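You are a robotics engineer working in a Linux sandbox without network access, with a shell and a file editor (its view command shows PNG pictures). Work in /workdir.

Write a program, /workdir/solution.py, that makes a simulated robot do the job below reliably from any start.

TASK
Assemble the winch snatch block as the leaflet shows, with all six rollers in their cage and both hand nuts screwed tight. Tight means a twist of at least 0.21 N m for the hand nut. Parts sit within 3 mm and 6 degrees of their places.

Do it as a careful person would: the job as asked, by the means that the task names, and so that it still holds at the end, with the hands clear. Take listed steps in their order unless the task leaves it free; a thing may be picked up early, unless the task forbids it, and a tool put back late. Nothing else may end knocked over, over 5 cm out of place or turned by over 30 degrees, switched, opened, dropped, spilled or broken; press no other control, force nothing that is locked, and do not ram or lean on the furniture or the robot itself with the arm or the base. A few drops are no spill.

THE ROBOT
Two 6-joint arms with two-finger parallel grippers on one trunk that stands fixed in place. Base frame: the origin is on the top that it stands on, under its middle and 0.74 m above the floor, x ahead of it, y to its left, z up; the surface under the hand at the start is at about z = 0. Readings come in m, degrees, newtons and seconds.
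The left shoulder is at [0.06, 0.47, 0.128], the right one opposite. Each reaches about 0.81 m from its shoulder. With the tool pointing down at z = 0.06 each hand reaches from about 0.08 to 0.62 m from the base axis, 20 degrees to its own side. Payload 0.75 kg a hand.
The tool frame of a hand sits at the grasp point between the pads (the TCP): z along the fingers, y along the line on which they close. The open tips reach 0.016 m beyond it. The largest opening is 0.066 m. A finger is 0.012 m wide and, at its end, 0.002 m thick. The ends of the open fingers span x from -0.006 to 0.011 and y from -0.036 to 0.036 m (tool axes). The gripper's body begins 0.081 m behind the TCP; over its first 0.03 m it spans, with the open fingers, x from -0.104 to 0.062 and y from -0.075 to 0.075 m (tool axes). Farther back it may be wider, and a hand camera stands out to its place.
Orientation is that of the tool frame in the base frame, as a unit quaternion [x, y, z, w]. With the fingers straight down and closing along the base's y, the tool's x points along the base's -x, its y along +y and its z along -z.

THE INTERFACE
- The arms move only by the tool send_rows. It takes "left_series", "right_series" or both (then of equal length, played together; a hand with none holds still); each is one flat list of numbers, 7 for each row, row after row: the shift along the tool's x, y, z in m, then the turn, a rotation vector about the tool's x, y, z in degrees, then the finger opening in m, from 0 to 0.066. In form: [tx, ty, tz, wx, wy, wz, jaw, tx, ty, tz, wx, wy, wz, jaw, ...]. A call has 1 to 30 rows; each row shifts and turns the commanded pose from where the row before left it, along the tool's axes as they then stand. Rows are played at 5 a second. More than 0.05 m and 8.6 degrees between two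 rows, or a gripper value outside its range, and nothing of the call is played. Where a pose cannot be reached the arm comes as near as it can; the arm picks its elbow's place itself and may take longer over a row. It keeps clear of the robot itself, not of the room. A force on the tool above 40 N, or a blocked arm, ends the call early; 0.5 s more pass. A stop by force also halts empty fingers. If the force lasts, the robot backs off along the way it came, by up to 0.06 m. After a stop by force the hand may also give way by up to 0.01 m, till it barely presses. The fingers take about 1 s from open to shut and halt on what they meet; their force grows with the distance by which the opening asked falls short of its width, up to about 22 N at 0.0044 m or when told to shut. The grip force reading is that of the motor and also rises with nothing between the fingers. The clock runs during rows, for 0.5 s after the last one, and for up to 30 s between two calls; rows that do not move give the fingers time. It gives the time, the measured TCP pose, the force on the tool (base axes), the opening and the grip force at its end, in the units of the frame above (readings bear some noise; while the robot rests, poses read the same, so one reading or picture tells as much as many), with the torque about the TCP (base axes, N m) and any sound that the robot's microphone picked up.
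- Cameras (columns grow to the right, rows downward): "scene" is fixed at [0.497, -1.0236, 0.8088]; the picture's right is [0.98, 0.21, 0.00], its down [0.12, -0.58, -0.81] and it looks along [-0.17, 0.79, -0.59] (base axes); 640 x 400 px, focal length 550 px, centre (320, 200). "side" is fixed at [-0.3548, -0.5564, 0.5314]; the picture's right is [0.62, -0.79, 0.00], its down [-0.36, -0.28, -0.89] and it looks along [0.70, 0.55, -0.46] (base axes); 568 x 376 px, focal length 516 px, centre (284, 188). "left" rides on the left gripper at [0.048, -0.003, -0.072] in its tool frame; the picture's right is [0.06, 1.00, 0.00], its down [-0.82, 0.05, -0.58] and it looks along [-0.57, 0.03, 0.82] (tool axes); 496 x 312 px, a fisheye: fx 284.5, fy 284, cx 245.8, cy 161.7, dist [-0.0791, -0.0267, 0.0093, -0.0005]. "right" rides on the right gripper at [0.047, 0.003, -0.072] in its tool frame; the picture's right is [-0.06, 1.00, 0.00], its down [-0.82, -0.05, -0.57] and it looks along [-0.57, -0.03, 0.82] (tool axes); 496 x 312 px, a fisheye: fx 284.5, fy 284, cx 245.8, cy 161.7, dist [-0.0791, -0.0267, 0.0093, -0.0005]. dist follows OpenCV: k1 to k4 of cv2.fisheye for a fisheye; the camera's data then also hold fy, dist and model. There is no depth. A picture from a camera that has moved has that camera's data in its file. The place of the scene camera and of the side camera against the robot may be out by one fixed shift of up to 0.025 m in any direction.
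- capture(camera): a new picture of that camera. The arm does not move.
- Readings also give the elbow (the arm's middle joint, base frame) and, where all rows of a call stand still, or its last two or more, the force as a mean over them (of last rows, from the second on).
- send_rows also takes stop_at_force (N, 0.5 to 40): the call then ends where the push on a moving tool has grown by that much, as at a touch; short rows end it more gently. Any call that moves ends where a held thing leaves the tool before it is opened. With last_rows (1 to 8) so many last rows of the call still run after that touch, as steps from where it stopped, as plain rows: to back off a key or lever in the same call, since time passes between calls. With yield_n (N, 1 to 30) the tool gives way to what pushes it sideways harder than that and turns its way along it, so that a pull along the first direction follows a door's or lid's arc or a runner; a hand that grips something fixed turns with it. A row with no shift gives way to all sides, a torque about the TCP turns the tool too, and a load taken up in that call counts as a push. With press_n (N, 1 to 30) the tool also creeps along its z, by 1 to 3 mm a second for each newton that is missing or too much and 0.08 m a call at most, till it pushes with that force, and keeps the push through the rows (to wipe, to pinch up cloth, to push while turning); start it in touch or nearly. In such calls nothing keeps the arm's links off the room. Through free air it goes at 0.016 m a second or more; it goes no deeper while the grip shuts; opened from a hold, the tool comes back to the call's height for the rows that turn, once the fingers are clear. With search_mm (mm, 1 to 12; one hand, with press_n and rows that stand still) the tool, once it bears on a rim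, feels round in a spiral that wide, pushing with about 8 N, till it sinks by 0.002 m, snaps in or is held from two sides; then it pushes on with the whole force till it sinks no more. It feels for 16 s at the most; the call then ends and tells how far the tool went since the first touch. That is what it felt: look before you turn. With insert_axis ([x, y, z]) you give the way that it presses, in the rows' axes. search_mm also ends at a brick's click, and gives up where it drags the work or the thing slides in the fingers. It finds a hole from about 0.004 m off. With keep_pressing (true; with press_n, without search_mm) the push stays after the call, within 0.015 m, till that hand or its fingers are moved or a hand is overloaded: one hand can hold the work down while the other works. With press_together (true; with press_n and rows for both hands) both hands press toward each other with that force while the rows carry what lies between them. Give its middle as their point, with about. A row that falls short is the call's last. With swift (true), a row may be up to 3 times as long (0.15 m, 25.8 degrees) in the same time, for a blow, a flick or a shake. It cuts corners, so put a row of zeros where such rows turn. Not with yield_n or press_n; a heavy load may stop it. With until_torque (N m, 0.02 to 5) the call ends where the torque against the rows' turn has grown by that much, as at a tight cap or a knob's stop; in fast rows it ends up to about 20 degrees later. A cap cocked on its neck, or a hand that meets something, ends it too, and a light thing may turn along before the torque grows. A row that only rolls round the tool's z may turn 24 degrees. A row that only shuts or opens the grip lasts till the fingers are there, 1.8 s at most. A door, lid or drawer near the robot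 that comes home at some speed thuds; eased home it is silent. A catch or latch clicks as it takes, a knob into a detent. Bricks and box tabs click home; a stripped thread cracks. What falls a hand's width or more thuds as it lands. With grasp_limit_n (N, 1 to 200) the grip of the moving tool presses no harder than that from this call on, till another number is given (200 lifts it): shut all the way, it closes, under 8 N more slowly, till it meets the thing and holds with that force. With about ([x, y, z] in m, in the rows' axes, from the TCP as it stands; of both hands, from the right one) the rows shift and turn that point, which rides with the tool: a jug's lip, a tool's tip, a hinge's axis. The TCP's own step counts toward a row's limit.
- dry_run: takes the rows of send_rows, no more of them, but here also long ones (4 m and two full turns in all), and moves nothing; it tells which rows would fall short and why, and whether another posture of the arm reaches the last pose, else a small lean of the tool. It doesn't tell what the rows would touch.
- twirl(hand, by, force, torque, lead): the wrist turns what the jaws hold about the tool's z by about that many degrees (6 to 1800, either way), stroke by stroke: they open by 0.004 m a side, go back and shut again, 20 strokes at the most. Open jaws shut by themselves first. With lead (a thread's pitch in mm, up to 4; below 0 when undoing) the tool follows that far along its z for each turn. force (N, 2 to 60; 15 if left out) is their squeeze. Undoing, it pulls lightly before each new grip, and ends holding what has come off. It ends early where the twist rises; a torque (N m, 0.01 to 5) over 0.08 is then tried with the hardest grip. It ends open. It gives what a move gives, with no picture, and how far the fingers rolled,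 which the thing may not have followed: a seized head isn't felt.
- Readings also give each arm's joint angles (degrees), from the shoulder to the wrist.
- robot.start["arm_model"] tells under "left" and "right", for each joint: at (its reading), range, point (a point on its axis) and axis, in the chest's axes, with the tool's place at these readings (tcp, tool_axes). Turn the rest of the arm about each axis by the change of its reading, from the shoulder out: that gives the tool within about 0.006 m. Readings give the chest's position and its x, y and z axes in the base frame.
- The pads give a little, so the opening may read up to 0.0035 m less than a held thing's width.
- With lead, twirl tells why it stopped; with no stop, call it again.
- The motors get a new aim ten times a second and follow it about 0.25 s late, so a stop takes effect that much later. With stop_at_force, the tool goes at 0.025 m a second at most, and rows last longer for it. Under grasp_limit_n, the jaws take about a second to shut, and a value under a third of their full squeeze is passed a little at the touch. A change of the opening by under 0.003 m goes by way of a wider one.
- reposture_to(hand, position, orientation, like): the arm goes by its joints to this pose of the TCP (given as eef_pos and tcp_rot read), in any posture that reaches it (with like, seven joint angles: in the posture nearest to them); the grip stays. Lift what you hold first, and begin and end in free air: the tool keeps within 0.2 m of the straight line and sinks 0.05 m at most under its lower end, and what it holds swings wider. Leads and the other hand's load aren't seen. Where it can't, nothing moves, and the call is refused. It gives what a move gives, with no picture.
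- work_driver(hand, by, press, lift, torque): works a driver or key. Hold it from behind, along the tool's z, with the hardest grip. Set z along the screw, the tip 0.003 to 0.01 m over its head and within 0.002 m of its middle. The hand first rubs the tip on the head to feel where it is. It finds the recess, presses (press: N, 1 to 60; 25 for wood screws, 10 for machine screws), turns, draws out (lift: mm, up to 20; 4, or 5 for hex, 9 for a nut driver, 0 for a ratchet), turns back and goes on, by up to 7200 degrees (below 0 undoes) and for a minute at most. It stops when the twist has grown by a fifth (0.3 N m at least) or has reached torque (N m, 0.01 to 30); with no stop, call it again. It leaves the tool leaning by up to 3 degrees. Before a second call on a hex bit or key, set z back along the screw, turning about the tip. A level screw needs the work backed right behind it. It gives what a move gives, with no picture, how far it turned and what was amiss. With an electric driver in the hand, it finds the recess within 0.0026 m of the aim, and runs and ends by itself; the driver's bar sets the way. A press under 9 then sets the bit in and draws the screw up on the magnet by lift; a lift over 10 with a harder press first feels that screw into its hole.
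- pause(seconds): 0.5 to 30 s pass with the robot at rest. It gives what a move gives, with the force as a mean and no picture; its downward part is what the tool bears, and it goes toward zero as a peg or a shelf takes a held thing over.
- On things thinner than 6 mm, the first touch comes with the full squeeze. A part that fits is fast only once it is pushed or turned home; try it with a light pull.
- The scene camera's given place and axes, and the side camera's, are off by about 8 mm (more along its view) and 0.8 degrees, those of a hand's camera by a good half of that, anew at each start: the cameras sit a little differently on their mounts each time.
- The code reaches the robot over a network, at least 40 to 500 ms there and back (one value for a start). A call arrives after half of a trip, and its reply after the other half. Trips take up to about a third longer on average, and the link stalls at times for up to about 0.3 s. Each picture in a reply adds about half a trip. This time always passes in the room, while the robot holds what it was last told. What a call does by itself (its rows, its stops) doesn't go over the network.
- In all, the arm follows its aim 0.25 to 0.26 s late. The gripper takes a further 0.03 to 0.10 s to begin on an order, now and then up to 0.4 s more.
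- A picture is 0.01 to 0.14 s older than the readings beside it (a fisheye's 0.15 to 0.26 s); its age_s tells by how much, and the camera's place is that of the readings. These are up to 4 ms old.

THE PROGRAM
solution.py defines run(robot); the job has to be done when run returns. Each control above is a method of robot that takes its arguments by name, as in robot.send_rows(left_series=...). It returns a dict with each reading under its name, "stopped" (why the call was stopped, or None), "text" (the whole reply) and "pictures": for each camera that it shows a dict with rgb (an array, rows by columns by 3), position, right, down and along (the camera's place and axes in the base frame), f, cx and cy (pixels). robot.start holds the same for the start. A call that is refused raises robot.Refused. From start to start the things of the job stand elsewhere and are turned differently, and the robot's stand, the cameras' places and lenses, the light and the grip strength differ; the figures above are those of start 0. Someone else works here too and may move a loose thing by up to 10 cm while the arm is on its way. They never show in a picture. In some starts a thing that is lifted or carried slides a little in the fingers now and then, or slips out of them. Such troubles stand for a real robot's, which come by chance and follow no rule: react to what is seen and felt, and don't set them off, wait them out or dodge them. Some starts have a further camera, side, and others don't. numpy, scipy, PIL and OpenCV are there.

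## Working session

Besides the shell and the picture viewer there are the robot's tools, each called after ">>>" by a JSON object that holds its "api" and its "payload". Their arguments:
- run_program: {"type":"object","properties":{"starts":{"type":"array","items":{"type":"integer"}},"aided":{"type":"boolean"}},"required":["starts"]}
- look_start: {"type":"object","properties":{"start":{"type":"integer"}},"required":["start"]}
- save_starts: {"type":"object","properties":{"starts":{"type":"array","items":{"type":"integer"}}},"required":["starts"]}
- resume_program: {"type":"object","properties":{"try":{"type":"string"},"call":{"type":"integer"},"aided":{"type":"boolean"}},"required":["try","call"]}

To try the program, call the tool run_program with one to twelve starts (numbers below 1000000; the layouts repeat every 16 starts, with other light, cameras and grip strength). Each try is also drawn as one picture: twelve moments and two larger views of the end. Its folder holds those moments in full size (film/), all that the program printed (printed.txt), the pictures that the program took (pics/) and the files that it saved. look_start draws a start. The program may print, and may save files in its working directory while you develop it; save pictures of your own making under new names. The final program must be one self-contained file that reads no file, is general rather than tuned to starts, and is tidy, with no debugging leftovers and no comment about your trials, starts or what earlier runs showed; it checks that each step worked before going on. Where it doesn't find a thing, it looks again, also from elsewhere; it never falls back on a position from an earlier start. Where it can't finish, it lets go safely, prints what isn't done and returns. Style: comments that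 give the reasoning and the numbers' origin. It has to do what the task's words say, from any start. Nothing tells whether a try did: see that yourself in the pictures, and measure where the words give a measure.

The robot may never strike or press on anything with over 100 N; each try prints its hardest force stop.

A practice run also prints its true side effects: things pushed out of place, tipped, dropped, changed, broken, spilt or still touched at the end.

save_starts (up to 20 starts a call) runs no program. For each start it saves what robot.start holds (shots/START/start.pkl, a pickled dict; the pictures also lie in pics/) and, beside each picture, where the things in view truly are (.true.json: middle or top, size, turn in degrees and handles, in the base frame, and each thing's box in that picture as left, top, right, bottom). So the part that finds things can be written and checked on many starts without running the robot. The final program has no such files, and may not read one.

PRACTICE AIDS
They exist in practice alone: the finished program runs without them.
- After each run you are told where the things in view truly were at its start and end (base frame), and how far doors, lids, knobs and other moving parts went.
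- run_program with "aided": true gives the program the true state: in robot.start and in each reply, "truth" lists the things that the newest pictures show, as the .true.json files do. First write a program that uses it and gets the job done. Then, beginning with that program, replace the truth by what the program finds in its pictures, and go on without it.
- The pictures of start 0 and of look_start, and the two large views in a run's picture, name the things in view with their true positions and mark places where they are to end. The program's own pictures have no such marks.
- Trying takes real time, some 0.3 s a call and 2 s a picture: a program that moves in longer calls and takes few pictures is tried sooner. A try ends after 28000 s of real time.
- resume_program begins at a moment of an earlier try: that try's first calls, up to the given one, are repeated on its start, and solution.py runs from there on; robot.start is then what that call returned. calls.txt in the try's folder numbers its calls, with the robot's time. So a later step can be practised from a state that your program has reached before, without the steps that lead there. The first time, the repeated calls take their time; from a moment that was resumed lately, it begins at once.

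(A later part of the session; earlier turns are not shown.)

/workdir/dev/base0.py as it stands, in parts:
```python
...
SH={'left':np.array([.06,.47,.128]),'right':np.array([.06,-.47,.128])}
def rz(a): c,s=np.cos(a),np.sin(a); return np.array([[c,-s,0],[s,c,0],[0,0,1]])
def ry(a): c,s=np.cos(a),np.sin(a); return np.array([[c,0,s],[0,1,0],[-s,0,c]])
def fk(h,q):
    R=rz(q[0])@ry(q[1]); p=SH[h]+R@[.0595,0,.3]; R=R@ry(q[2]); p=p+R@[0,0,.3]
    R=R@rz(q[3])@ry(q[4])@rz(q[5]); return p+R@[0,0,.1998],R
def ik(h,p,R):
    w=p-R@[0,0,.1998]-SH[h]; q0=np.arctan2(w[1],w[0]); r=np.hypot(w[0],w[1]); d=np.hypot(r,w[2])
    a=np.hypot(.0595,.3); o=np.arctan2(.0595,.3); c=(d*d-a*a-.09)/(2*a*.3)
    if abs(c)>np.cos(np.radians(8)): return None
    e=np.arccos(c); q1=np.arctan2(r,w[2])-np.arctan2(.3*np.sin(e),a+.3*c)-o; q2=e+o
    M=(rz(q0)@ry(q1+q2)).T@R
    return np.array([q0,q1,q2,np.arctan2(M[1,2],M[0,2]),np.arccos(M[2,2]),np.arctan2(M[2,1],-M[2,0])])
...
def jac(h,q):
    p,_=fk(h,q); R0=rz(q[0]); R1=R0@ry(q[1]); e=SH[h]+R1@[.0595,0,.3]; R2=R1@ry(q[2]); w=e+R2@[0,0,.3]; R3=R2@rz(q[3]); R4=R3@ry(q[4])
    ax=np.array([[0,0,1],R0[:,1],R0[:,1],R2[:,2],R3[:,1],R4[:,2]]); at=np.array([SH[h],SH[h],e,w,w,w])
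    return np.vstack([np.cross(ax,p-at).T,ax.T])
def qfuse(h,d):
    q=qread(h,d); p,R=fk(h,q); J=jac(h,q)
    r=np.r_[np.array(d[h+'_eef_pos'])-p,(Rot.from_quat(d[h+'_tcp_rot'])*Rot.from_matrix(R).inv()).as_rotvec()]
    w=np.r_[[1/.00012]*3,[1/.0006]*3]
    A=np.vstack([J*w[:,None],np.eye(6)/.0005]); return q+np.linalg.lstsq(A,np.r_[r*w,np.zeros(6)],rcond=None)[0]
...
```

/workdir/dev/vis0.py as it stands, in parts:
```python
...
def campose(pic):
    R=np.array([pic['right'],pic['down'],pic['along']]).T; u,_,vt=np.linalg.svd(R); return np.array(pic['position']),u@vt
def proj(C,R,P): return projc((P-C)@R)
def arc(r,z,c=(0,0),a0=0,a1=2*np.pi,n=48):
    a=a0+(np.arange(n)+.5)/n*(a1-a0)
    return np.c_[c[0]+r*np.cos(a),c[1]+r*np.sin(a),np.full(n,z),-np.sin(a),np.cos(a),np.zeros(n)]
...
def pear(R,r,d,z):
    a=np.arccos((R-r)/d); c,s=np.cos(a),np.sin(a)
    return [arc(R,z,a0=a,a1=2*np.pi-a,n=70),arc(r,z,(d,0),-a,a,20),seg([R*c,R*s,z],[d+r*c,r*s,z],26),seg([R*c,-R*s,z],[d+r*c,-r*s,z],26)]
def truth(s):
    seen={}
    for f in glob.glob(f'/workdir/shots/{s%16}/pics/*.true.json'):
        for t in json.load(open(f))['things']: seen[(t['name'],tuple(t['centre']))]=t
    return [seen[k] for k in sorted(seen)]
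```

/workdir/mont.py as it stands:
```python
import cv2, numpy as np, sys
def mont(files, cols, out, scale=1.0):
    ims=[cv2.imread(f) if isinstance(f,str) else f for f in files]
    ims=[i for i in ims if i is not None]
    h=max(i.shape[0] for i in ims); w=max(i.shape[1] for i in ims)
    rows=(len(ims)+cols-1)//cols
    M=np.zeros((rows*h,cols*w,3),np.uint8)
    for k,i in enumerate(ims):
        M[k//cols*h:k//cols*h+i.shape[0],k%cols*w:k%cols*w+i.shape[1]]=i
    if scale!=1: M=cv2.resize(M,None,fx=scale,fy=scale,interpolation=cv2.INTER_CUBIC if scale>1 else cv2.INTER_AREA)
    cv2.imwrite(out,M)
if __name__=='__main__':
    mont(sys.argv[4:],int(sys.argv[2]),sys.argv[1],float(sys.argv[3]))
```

View /workdir/v/a.png

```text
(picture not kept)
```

```bash
cd /workdir; cat > dev/ba0.py <<'E'
from vis0 import *
import scipy.sparse as sp, scipy.sparse.linalg as spl
DIM=dict(lR=61,lr=22,ld=117,lz=8,ri=29,ro=38,rz=12,sd=95,st=4,uR=61,ur=26,uz=20,uh=8,kx=44,kr=7.5,wo=28,wi=8,so=55,si=30,sz=21,ao=15.5,ai=9,co=28,ci=16.5,cz=2,pw=12,pi=16.5,po=28,bo=12,bi=9,no=15,ni=5,rr=5.3)
def model(n,D):
    if n=='lower cheek': E=np.vstack(pear(D['lR'],D['lr'],D['ld'],D['lz'])+[arc(D['ri'],D['rz']),arc(D['ro'],D['rz']),arc(D['st'],63,n=12),arc(D['st'],63,(D['sd'],0),n=12)]); E[:,0]-=39
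    elif n=='upper cheek': E=np.vstack(pear(D['uR'],D['ur'],D['sd'],D['uz']-12)+[arc(D['uh'],D['uz']-12,n=20),arc(D['uh'],D['uz']-12,(D['sd'],0),n=20),arc(D['kr'],24,(D['kx'],0),n=16)]); E[:,0]-=30
    elif n=='thrust washer': E=np.vstack([arc(D['wo'],4),arc(D['wi'],4,n=20)])
    elif n=='rope sheave': E=np.vstack([arc(D['so'],D['sz'],n=70),arc(D['si'],D['sz'])])
    elif n=='inner race': E=np.vstack([arc(D['ao'],22,n=24),arc(D['ai'],22,n=16)])
    elif n=='spacer bush': E=np.vstack([arc(D['bo'],30,n=20)])
    elif n=='hand nut': E=np.vstack([arc(D['no'],18,n=24),arc(D['ni'],18,n=12)])
    elif n=='steel roller': E=arc(D['rr'],19,n=14)
    elif n=='roller cage': E=np.vstack([arc(D['co'],D['cz'],n=30),arc(D['ci'],D['cz'],n=18)])
    else: E=np.zeros((0,6))
    return E
def world(T,D,X):
    out=[];ids=[]
    for i,(t,x) in enumerate(zip(T,X)):
        E=model(t['name'],D); R=rz(np.radians(t['yaw'])+x[3]/100)
        out.append(np.c_[(E[:,:3]@R.T+x[:3])/1000+[t['centre'][0],t['centre'][1],t['foot_top_z'][0]],E[:,3:]@R.T]); ids+=[i]*len(E)
    return np.vstack(out),np.array(ids)
def grads(rgb,s=1.0):
    f=rgb.astype(np.float32)@np.array([[.58,.58,.58],[1.2,-1.2,0],[.6,.6,-1.2]],np.float32).T
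    f=cv2.GaussianBlur(f,(0,0),s); return cv2.Sobel(f,-1,1,0)/8,cv2.Sobel(f,-1,0,1)/8
def samp(I,uv): 
    uv=uv.astype(np.float32); return cv2.remap(I,uv[...,0],uv[...,1],cv2.INTER_LINEAR)
def fmask(pics):
    m=np.percentile(np.stack([p['rgb'].max(2) for p in pics]),70,axis=0).astype(np.float32)
    thr=(np.median(m[20:90,150:350])+np.median(m[250:300,90:110]))/2
    ok=(m>thr).astype(np.uint8); n,l=cv2.connectedComponents(ok); ok=(l==l[50,248]).astype(np.uint8)
    return cv2.erode(ok,np.ones((9,9),np.uint8),borderValue=0).astype(np.float32)
def moved(C,R,piv,d):
    Q=Rot.from_rotvec(d[3:]).as_matrix(); return piv+Q@(C-piv)+d[:3],Q@R
def normals(C,R,E):
    uv=proj(C,R,E[:,:3]); t=proj(C,R,E[:,:3]+1e-4*E[:,3:])-uv; t/=np.linalg.norm(t,axis=1)[:,None]+1e-12; return uv,t[:,::-1]*[1,-1]
class V: pass
def load(run):
    L=pickle.load(open(f'/workdir/runs/{run}/log.pkl','rb')); out=[]
    for h in ('left','right'):
        S=[l for l in L if l[0]==h and l[3][h+'_opening']>.06]; m=fmask([l[4] for l in S])
        for l in S:
            v=V(); v.h=h; v.rgb=l[4]['rgb']; v.C0,v.R0=campose(l[4]); v.mask=m; v.tcp=np.array(l[3][h+'_eef_pos']); v.q=qfuse(h,l[3]); v.d=np.zeros(6); v.qc=ik(h,l[1],l[2]); out.append(v)
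    return out
def coarse(v,E):
    for s,st,n in ((3.5,1.5,5),(2,.7,2),(1.3,.35,2)):
        gx,gy=grads(v.rgb,s); best=[]
        g=np.radians(st)*np.stack(np.meshgrid(*[np.arange(-n,n+1)]*2,np.arange(-2,3)),-1).reshape(-1,3)
        uv,nn=normals(*moved(v.C0,v.R0,v.tcp,v.d),E); k=(abs(uv-[248,156])<[270,180]).all(1)
        if k.sum()<10: return
        U=np.stack([proj(*moved(v.C0,v.R0,v.tcp,v.d+np.r_[0,0,0,a]),E[k,:3]) for a in g])
        a,b=samp(gx,U),samp(gy,U); nn=nn[k]
        m=np.linalg.norm(a*nn[:,:1]+b*nn[:,1:],axis=-1)-np.linalg.norm(a*nn[:,1:]-b*nn[:,:1],axis=-1)
        sc=((np.tanh(m*s/12)-.2)*samp(v.mask,U)).sum(1); v.d=v.d+np.r_[0,0,0,g[sc.argmax()]]
def measure(v,E,L,G=None):
    gx,gy=G or grads(v.rgb); uv,n=normals(*moved(v.C0,v.R0,v.tcp,v.d),E)
    k=np.nonzero(samp(v.mask,uv[None])[0]>.99)[0]
    if len(k)==0: return k,np.zeros((0,2)),np.zeros((0,2)),np.zeros(0)
    uv,n=uv[k],n[k]; s=np.arange(-L-.5,L+.6,.5); U=uv[:,None]+s[:,None]*n[:,None]
    a,b=samp(gx,U),samp(gy,U); g=np.linalg.norm(a*n[:,None,:1]+b*n[:,None,1:],axis=-1); o=np.linalg.norm(a*n[:,None,1:]-b*n[:,None,:1],axis=-1)
    pk=(g[:,1:-1]>=g[:,2:])&(g[:,1:-1]>g[:,:-2])&(g>2*o)[:,1:-1]; sc=pk*g[:,1:-1]*np.exp(-.5*(s[1:-1]/(L*.7))**2); j=sc.argmax(1)+1; i=np.arange(len(k))
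    off=s[j]+.25*(g[i,j+1]-g[i,j-1])/(2*g[i,j]-g[i,j-1]-g[i,j+1]+1e-9); w=np.tanh(g[i,j]/8)**2*(sc.max(1)>0)
    ok=w>.1; return k[ok],(uv+off[:,None]*n)[ok],n[ok],w[ok]
def res(v,d,P,m): return ((proj(*moved(v.C0,v.R0,v.tcp,d),P)-m[1])*m[2]).sum(1)
def refine(v,E,Ls,prior,sig):
    G=grads(v.rgb)
    for L in Ls:
        m=measure(v,E,L,G); P=E[m[0],:3]
        for it in range(3):
            r=res(v,v.d,P,m); J=np.stack([(res(v,v.d+1e-5*e,P,m)-r)/1e-5 for e in np.eye(6)],1); w=m[3]/(1+(r/(L/5))**2)/(L/2)**2
            H=J.T@(J*w[:,None]); v.d=v.d-np.linalg.solve(H+np.diag(sig**-2),J.T@(w*r)+(v.d-prior)/sig**2)
    v.H=H; v.n=(abs(r)<.7).sum(); v.vis=(samp(v.mask,proj(*moved(v.C0,v.R0,v.tcp,v.d),E[:,:3])[None])[0]>.99).sum()
def draw(v,E,z=1):
    im=cv2.resize(v.rgb[:,:,::-1],None,fx=z,fy=z,interpolation=cv2.INTER_CUBIC)
    for a,b in ((proj(*moved(v.C0,v.R0,v.tcp,v.d),E[:,:3])+.5)*z-.5).round().astype(int):
        if 0<=a<496*z and 0<=b<312*z: im[b,a]=(0,255,0)
    return im
if __name__=='__main__':
    runs=['003_start0','003_start3','004_start2','004_start14']; S={}
    sig=np.r_[[.004]*3,[.05]*3]; D=dict(DIM)
    for r in runs:
        T=truth(int(r.split('start')[1])); X=np.zeros((len(T),4)); Vs=load(r); E,_=world(T,D,X)
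        for v in Vs: coarse(v,E); refine(v,E,(10,7,5,4),np.zeros(6),sig)
        S[r]=[T,X,Vs]
    keys=list(D); fixed=dict(lR=61,uR=61,wo=28)
    for L in (6,5,4,4,3,3,2.5,2,2,2):
        N=len(keys)+sum(x[1].size+6*len(x[2]) for x in S.values()); H=np.zeros((N,N)); g=np.zeros(N); o=len(keys); rs=[]
        for i,k in enumerate(keys): s=.1 if k in fixed else 5; H[i,i]+=1/s**2; g[i]+=(D[k]-DIM[k])/s**2
        for T,X,Vs in S.values():
            E,ids=world(T,D,X); dE=[(world(T,{**D,k:D[k]+.01},X)[0]-E)[:,:3]/.01 for k in keys]
            dX=[(world(T,D,X+.01*e)[0]-E)[:,:3]/.01 for e in np.eye(4)]
            dE=np.stack(dE+[d*(ids==i)[:,None] for i in range(len(T)) for d in dX],-1)
            sx=np.tile([.35,.35,.2,.6],len(T)); ix=np.r_[np.arange(len(keys)),o+np.arange(X.size)]; a=o+np.arange(X.size); H[a,a]+=sx**-2; g[a]+=X.ravel()/sx**2; o+=X.size
            for v in Vs:
                m=measure(v,E,L); P=E[m[0],:3]; r=res(v,v.d,P,m); J=np.stack([(res(v,v.d+1e-5*e,P,m)-r)/1e-5 for e in np.eye(6)],1)
                Jf=np.c_[np.einsum('ni,nik->nk',-J[:,:3],dE[m[0]]),J]; w=m[3]/(1+(r/(L/5))**2)
                v.H=J.T@(J*w[:,None]); v.n=(abs(r)<.7).sum()
                a=np.r_[ix,o+np.arange(6)]; H[np.ix_(a,a)]+=Jf.T@(Jf*w[:,None]); g[a]+=Jf.T@(w*r); a=a[-6:]; H[a,a]+=(3*sig)**-2; g[a]+=v.d/(3*sig)**2; o+=6; rs.append(r)
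        dx=-np.linalg.solve(H,g); o=len(keys)
        for i,k in enumerate(keys): D[k]+=dx[i]
        for x in S.values():
            x[1]+=dx[o:o+x[1].size].reshape(-1,4); o+=x[1].size
            for v in x[2]: v.d=v.d+dx[o:o+6]; o+=6
        print(L,np.median(abs(np.concatenate(rs))),flush=True)
    print({k:round(float(v),2) for k,v in D.items()})
    pickle.dump((D,{r:(x[0],x[1],[v.__dict__ for v in x[2]]) for r,x in S.items()}),open('/workdir/dev/ba0.pkl','wb'))
    ims=[]
    for T,X,Vs in S.values():
        E,_=world(T,D,X); ims+=[draw(v,E) for v in Vs[1::18][:4]]
        print(' '.join(f'{v.n}/{v.vis}' for v in Vs))
    mont(ims[:12],4,'/workdir/v/a.png')
E
cd dev; time python3 ba0.py
```

```text
6 0.4682143070924545
5 0.28795841060875466
4 0.2597395755336067
4 0.25277737266567313
3 0.24338625768246658
3 0.23773615779594942
2.5 0.2305441644853608
2 0.22182705512216544
2 0.21880754957060444
2 0.21630039282218053
{'lR': 60.89, 'lr': 26.13, 'ld': 112.44, 'lz': 8.0, 'ri': 29.72, 'ro': 39.93, 'rz': 12.04, 'sd': 94.88, 'st': 3.97, 'uR': 61.36, 'ur': 26.37, 'uz': 17.07, 'uh': 7.79, 'kx': 47.43, 'kr': 8.13, 'wo': 28.06, 'wi': 8.23, 'so': 54.48, 'si': 28.95, 'sz': 20.84, 'ao': 15.75, 'ai': 8.27, 'co': 28.28, 'ci': 16.21, 'cz': 2.05, 'pw': 12.0, 'pi': 16.5, 'po': 28.0, 'bo': 12.13, 'bi': 9.0, 'no': 14.96, 'ni': 4.41, 'rr': 5.16}
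219/265 471/498 354/468 288/340 276/361 192/202 226/285 412/522 346/424 402/453 198/228 373/468 267/342 302/360 414/520 322/401 405/445 277/309 384/462 175/211 276/357 346/419 470/553 360/406 279/302 371/411 389/599 287/317 330/439 365/529 286/436 148/167 441/534 349/521 214/290 387/445 100/133 105/400 237/273 40/177 311/364 107/131 117/138 371/461 121/135 187/224 172/307 317/368 248/322 355/403 184/453 402/496 88/107 210/267 256/281 277/650 348/390 83/147 132/149 96/108 338/412 110/131 65/68 221/270 214/264 248/332 173/199 166/179 71/173 177/338 233/272 70/76
311/339 576/674 413/596 331/384 275/329 357/387 234/263 462/669 410/479 387/458 312/341 446/571 401/449 387/522 535/691 372/465 345/487 458/502 540/655 253/319 295/350 312/416 608/687 311/389 166/200 460/529 446/728 279/316 310/450 373/546 443/610 313/330 528/686 412/619 351/429 508/561 57/96 465/615 294/372 69/83 435/625 246/330 169/190 213/312 120/143 272/437 361/471 387/472 208/250 264/349 363/532 302/412 150/169 133/216 315/435 494/711 234/310 38/171 153/209 286/358 316/404 88/110 61/77 232/298 168/199 479/582 219/271 280/387 231/264 269/414 357/460 54/70
350/469 278/351 209/244 210/285 179/206 376/476 377/424 161/203 100/142 72/119 82/119 300/350 101/158 49/67 98/118 53/79 116/139 82/229 21/28 161/300 132/149 168/205 87/105 122/168 183/210 98/123 93/126 91/110 122/152 166/187 189/230 144/153 138/202 74/97 83/446 22/179 57/155 389/503 36/176 9/14 83/488 2/16 24/28 24/42 158/444 22/57 16/22 10/28 142/737 131/135 82/137 89/97 34/44 50/58 51/58
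280/334 104/117 105/106 96/157 82/83 183/203 185/204 30/65 37/49 101/123 50/80 166/216 69/103 27/47 31/48 45/115 92/110 72/92 65/106 36/47 47/59 142/158 96/108 217/266 144/183 124/148 270/425 100/130 219/282 124/141 144/248 177/242 121/162 154/176 149/189 149/188 0/0 12/17 21/28 14/14 60/165 45/51 36/44 27/73 137/170 66/97 189/816 120/159 25/29 6/14 190/651 128/158 101/119 135/186 12/29 20/41 174/567 23/50
real	0m52.921s
user	1m4.465s
sys	0m3.683s
```

View /workdir/v/a.png

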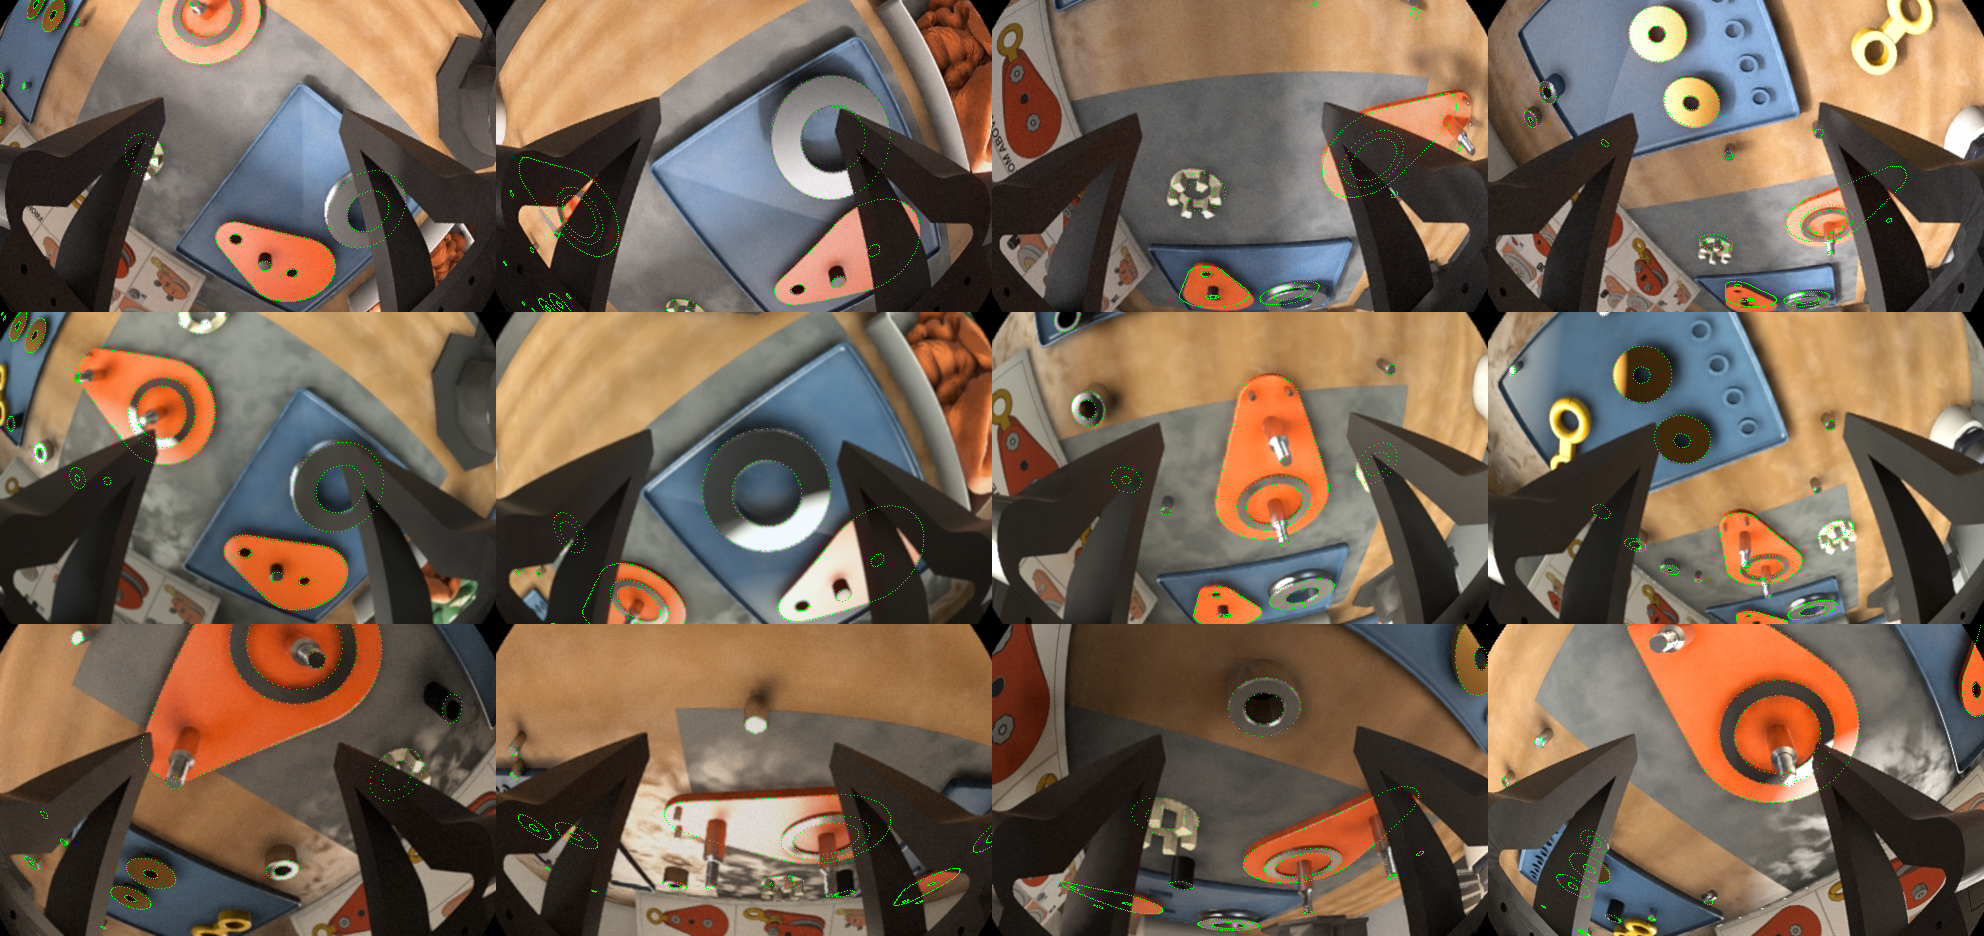

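```bash
cd /workdir
cat > dev/kin0.py <<'E'
from ba0 import *
D,S=pickle.load(open('/workdir/dev/ba0.pkl','rb'))
np.set_printoptions(precision=2,suppress=True,linewidth=220)
def cols(v):
    h,q=v['h'],v['q']; p,R=fk(h,q); J=jac(h,q); C=v['C0']
    out={}
    out['camt']=(np.vstack([R,np.zeros((3,3))])*.001,5)
    out['camr']=(np.vstack([np.cross(R.T,p-C).T,R])*np.radians(1),1)
    out['joint']=(J*np.radians(1),3)
    R1=rz(q[0])@ry(q[1]); e=SH[h]+R1@[.0595,0,.3]; w=p-R@[0,0,.1998]
    ms=[(.8,(SH[h]+e)/2,1),(.8,(e+w)/2,2),(.9,p-R@[0.01,0,.11],5)]
    at=[SH[h],SH[h],e,w,w,w]; tq=np.array([sum(J[3:,j]@np.cross(c-at[j],[0,0,-9.8*m]) for m,c,k in ms if j<=k) for j in range(6)])
    out['flex']=((J*tq)[:,1:5]*np.radians(1),1)
    out['baset']=(np.vstack([np.eye(3),np.zeros((3,3))])*.001,3)
    out['baser']=((np.vstack([np.cross(np.eye(3),p-SH[h]).T,np.eye(3)])*np.radians(1))[:,:2],1)
    out['len']=(np.vstack([np.c_[(e-SH[h])/.3,(w-e)/.3],np.zeros((3,2))])*.001,3)
    out['gain']=(J*(q-[0,0,1.5,0,1.5,0])*np.radians(1),1)
    out['playg']=((J*np.tanh(tq/.02))[:,3:5]*np.radians(1),1)
    out['playm']=(J*v['dir']*np.radians(1),1)
    out['worldrot']=(np.vstack([np.zeros((3,3)),np.eye(3)])*np.radians(1),3)
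    return out
def fit(Vs,names,show=False):
    Cs=[cols(v) for v in Vs]; A=[np.hstack([c[n][0] for n in names]) for c in Cs]; sg=np.concatenate([[Cs[0][n][1]]*Cs[0][n][0].shape[1] for n in names]).astype(float)
    W=[np.linalg.inv(np.linalg.inv(v['H']+1e-3*np.eye(6))+np.diag(np.r_[[.0002]*3,[.001]*3]**2)) for v in Vs]; k=np.ones(len(Vs))
    for it in range(15):
        x=np.linalg.solve(sum(kk*a.T@w@a for a,w,kk in zip(A,W,k))+np.diag(sg**-2),sum(kk*a.T@w@v['d'] for a,w,v,kk in zip(A,W,Vs,k)))
        r=np.array([v['d']-a@x for a,v in zip(A,Vs)]); chi=np.array([rr@w@rr for rr,w in zip(r,W)]); k=1/(1+chi/(2*np.median(chi)))
    print('   ',names[2:],'chi',np.median(chi).round(1),np.median(abs(r),0)*np.r_[[1000]*3,[57.3]*3])
    if show:
        o=0;s=''
        for n in names: m=Cs[0][n][0].shape[1]; s+=f' {n}{x[o:o+m]}'; o+=m
        print('      ',s)
    return r
if __name__=='__main__':
  for run in ('003_start0','003_start3'):
    for h in ('left','right'):
        Vs=[v for v in S[run][2] if v['h']==h]
        for a,b in zip(Vs[:1]+Vs,Vs): b['dir']=np.sign(b['q']-a['q'])
        Vs=[v for v in Vs if v['n']>.65*v['vis'] and v['n']>150]
        print(run,h,len(Vs))
        B=['camt','camr']
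        fit(Vs,B+['joint'],True); fit(Vs,B+['joint','flex']); fit(Vs,B+['joint','flex','playg']);  fit(Vs,B+['joint','flex','baset','baser','len','gain','playg','playm','worldrot'],True)
E
cd dev; python3 kin0.py
```

```text
003_start0 left 34
    ['joint'] chi 19.4 [0.93 0.52 0.29 0.11 0.14 0.05]
        camt[-0.67  0.58 -4.42] camr[ 0.66 -0.33  0.41] joint[ 1.37 -0.39  0.45 -2.75  0.23 -1.01]
    ['joint', 'flex'] chi 17.7 [0.88 0.48 0.28 0.1  0.15 0.03]
    ['joint', 'flex', 'playg'] chi 16.3 [0.89 0.45 0.3  0.09 0.16 0.04]
    ['joint', 'flex', 'baset', 'baser', 'len', 'gain', 'playg', 'playm', 'worldrot'] chi 2.0 [0.26 0.2  0.19 0.06 0.07 0.03]
        camt[-0.71 -1.5  -6.03] camr[ 0.53 -0.32 -0.05] joint[ 0.97 -0.05  0.18 -2.92  0.   -0.99] flex[ 0.01  0.09 -0.02 -0.35] baset[ 2.4   3.95 -0.53] baser[-0.29 -0.32] len[-0.82  0.28] gain[0.03 0.19 0.16 0.15 0.07 0.01] playg[ 0.   -0.01] playm[-0.01 -0.   -0.01  0.01 -0.02 -0.01] worldrot[ 0.01  0.08 -0.05]
003_start0 right 18
    ['joint'] chi 59.3 [0.75 1.67 1.59 0.14 0.23 0.1 ]
        camt[ 2.46  3.5  -0.56] camr[-0.44 -0.14  0.12] joint[ 2.74 -0.7   0.91 -3.71 -4.13  0.42]
    ['joint', 'flex'] chi 54.6 [0.67 1.75 0.96 0.23 0.15 0.08]
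    ['joint', 'flex', 'playg'] chi 55.4 [0.8  1.82 0.97 0.24 0.15 0.09]
    ['joint', 'flex', 'baset', 'baser', 'len', 'gain', 'playg', 'playm', 'worldrot'] chi 1.5 [0.26 0.18 0.14 0.05 0.06 0.03]
        camt[-0.59  2.57 -3.06] camr[-0.18 -0.05 -0.11] joint[ 0.95 -0.92 -0.59 -3.61 -3.54 -0.39] flex[ 0.14 -0.03 -0.36 -0.7 ] baset[-14.91   3.36  -4.27] baser[0.12 0.44] len[-1.45 -0.13] gain[ 0.11 -0.39  0.17 -0.11 -0.08 -0.05] playg[0.02 0.02] playm[ 0.02 -0.01 -0.03  0.01 -0.02  0.02] worldrot[-0.46 -0.37  0.5 ]
003_start3 left 35
    ['joint'] chi 45.9 [1.3  1.16 1.04 0.13 0.26 0.1 ]
        camt[1.74 0.54 4.66] camr[ 0.16 -0.3   0.79] joint[ 0.98  0.13 -0.37 -0.97  1.92  0.46]
    ['joint', 'flex'] chi 33.4 [0.99 1.21 0.79 0.18 0.16 0.09]
    ['joint', 'flex', 'playg'] chi 38.3 [0.99 1.01 0.8  0.17 0.15 0.09]
    ['joint', 'flex', 'baset', 'baser', 'len', 'gain', 'playg', 'playm', 'worldrot'] chi 3.5 [0.4  0.19 0.28 0.04 0.15 0.03]
        camt[ 3.5  -0.96  2.92] camr[ 0.23 -0.52  0.13] joint[ 0.32  0.   -0.15 -1.06  1.82  0.43] flex[-0.02  0.13 -0.52 -0.33] baset[ 7.61  1.3  -0.68] baser[-0.42  0.05] len[-1.05  0.01] gain[ 0.04  0.39  0.13 -0.04 -0.04 -0.02] playg[0.03 0.  ] playm[-0.01 -0.01 -0.   -0.01  0.   -0.  ] worldrot[ 0.17  0.02 -0.09]
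003_start3 right 25
    ['joint'] chi 7.7 [0.56 0.22 0.39 0.09 0.11 0.06]
        camt[-1.58 -7.24  0.46] camr[-0.41 -0.04  0.3 ] joint[-1.25 -0.03 -0.04  3.3   0.16 -1.57]
    ['joint', 'flex'] chi 5.2 [0.46 0.3  0.32 0.14 0.13 0.05]
    ['joint', 'flex', 'playg'] chi 4.6 [0.48 0.3  0.3  0.14 0.12 0.05]
    ['joint', 'flex', 'baset', 'baser', 'len', 'gain', 'playg', 'playm', 'worldrot'] chi 2.5 [0.47 0.23 0.25 0.07 0.14 0.03]
        camt[-2.32 -6.57  0.99] camr[-0.25  0.14  0.07] joint[-0.98  0.07 -0.15  3.45  0.1  -1.15] flex[-0.03  0.02 -0.48  0.01] baset[-0.61 -3.27  0.18] baser[-0.08 -0.08] len[0.49 1.55] gain[-0.16  0.24 -0.04 -0.21 -0.02  0.07] playg[0.02 0.  ] playm[ 0.01 -0.03 -0.01 -0.   -0.01 -0.02] worldrot[ 0.14 -0.12  0.09]
```

```bash
cd /workdir
cd dev; python3 - <<'E'
from kin0 import *
for run in ('003_start0','003_start3'):
    for h in ('left','right'):
        Vs=[v for v in S[run][2] if v['h']==h]
        for a,b in zip(Vs[:1]+Vs,Vs): b['dir']=np.sign(b['q']-a['q'])
        Vs=[v for v in Vs if v['n']>.65*v['vis'] and v['n']>150]
        B=['camt','camr','joint','baset']
        fit(Vs,B); fit(Vs,B+['flex'],True);fit(Vs,B+['flex','baser'])
L=pickle.load(open('../runs/004_start2/log.pkl','rb'))
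ims=[cv2.resize(((L[i][4]['rgb'][90:,:,::-1]/255)**.55*255).astype(np.uint8),None,fx=2,fy=2,interpolation=cv2.INTER_CUBIC) for i in (35,37,38,39)]
a=cv2.imread('../shots/0/pics/000_side.png')[20:150,200:320]; b=cv2.imread('../shots/7/pics/000_scene.png')[0:130,280:400];c=cv2.imread('../shots/5/pics/000_scene.png')[0:190,320:495];d=cv2.imread('../shots/1/pics/000_scene.png')[0:140,330:470]
f=lambda i:cv2.resize(((i/255)**.7*255).astype(np.uint8),None,fx=444/i.shape[0],fy=444/i.shape[0],interpolation=cv2.INTER_CUBIC)
mont(ims+[np.hstack([f(a),f(b)]),np.hstack([f(c),f(d)])],2,'../v/a.png')
E
```

```text
    ['joint', 'baset'] chi 2.7 [0.25 0.3  0.18 0.08 0.06 0.03]
    ['joint', 'baset', 'flex'] chi 2.4 [0.26 0.24 0.19 0.07 0.07 0.03]
        camt[-0.48 -1.46 -6.66] camr[ 0.53 -0.32 -0.05] joint[ 0.95 -0.46  0.7  -2.95  0.01 -0.96] baset[ 2.87  3.63 -1.55] flex[ 0.01 -0.02 -0.41 -0.43]
    ['joint', 'baset', 'flex', 'baser'] chi 2.2 [0.28 0.25 0.2  0.05 0.08 0.03]
    ['joint', 'baset'] chi 5.4 [0.58 0.28 0.35 0.05 0.09 0.04]
    ['joint', 'baset', 'flex'] chi 4.7 [0.36 0.21 0.34 0.06 0.08 0.03]
        camt[-0.48  2.69 -2.65] camr[-0.11 -0.   -0.15] joint[ 1.26  0.01  0.32 -3.83 -3.63 -0.65] baset[-14.45   2.25  -4.16] flex[ 0.01 -0.25  0.15 -0.18]
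    ['joint', 'baset', 'flex', 'baser'] chi 3.5 [0.34 0.39 0.28 0.05 0.07 0.03]
    ['joint', 'baset'] chi 7.7 [0.58 0.28 0.51 0.08 0.14 0.04]
    ['joint', 'baset', 'flex'] chi 7.1 [0.58 0.33 0.53 0.08 0.16 0.04]
        camt[ 3.62 -0.58  2.3 ] camr[ 0.29 -0.54  0.15] joint[ 0.31 -0.3   0.49 -1.14  1.92  0.52] baset[ 7.57  1.25 -2.4 ] flex[-0.01 -0.04 -0.28 -0.38]
    ['joint', 'baset', 'flex', 'baser'] chi 3.6 [0.47 0.2  0.28 0.05 0.16 0.02]
    ['joint', 'baset'] chi 4.7 [0.55 0.25 0.34 0.1  0.17 0.06]
    ['joint', 'baset', 'flex'] chi 3.8 [0.34 0.3  0.33 0.09 0.13 0.06]
        camt[-2.43 -6.47  1.13] camr[-0.22  0.11  0.08] joint[-1.1  -0.3  -0.07  3.41  0.06 -1.21] baset[ 0.56 -2.04 -0.08] flex[ 0.02  0.   -0.02  0.12]
    ['joint', 'baset', 'flex', 'baser'] chi 3.8 [0.47 0.29 0.31 0.09 0.12 0.05]
```

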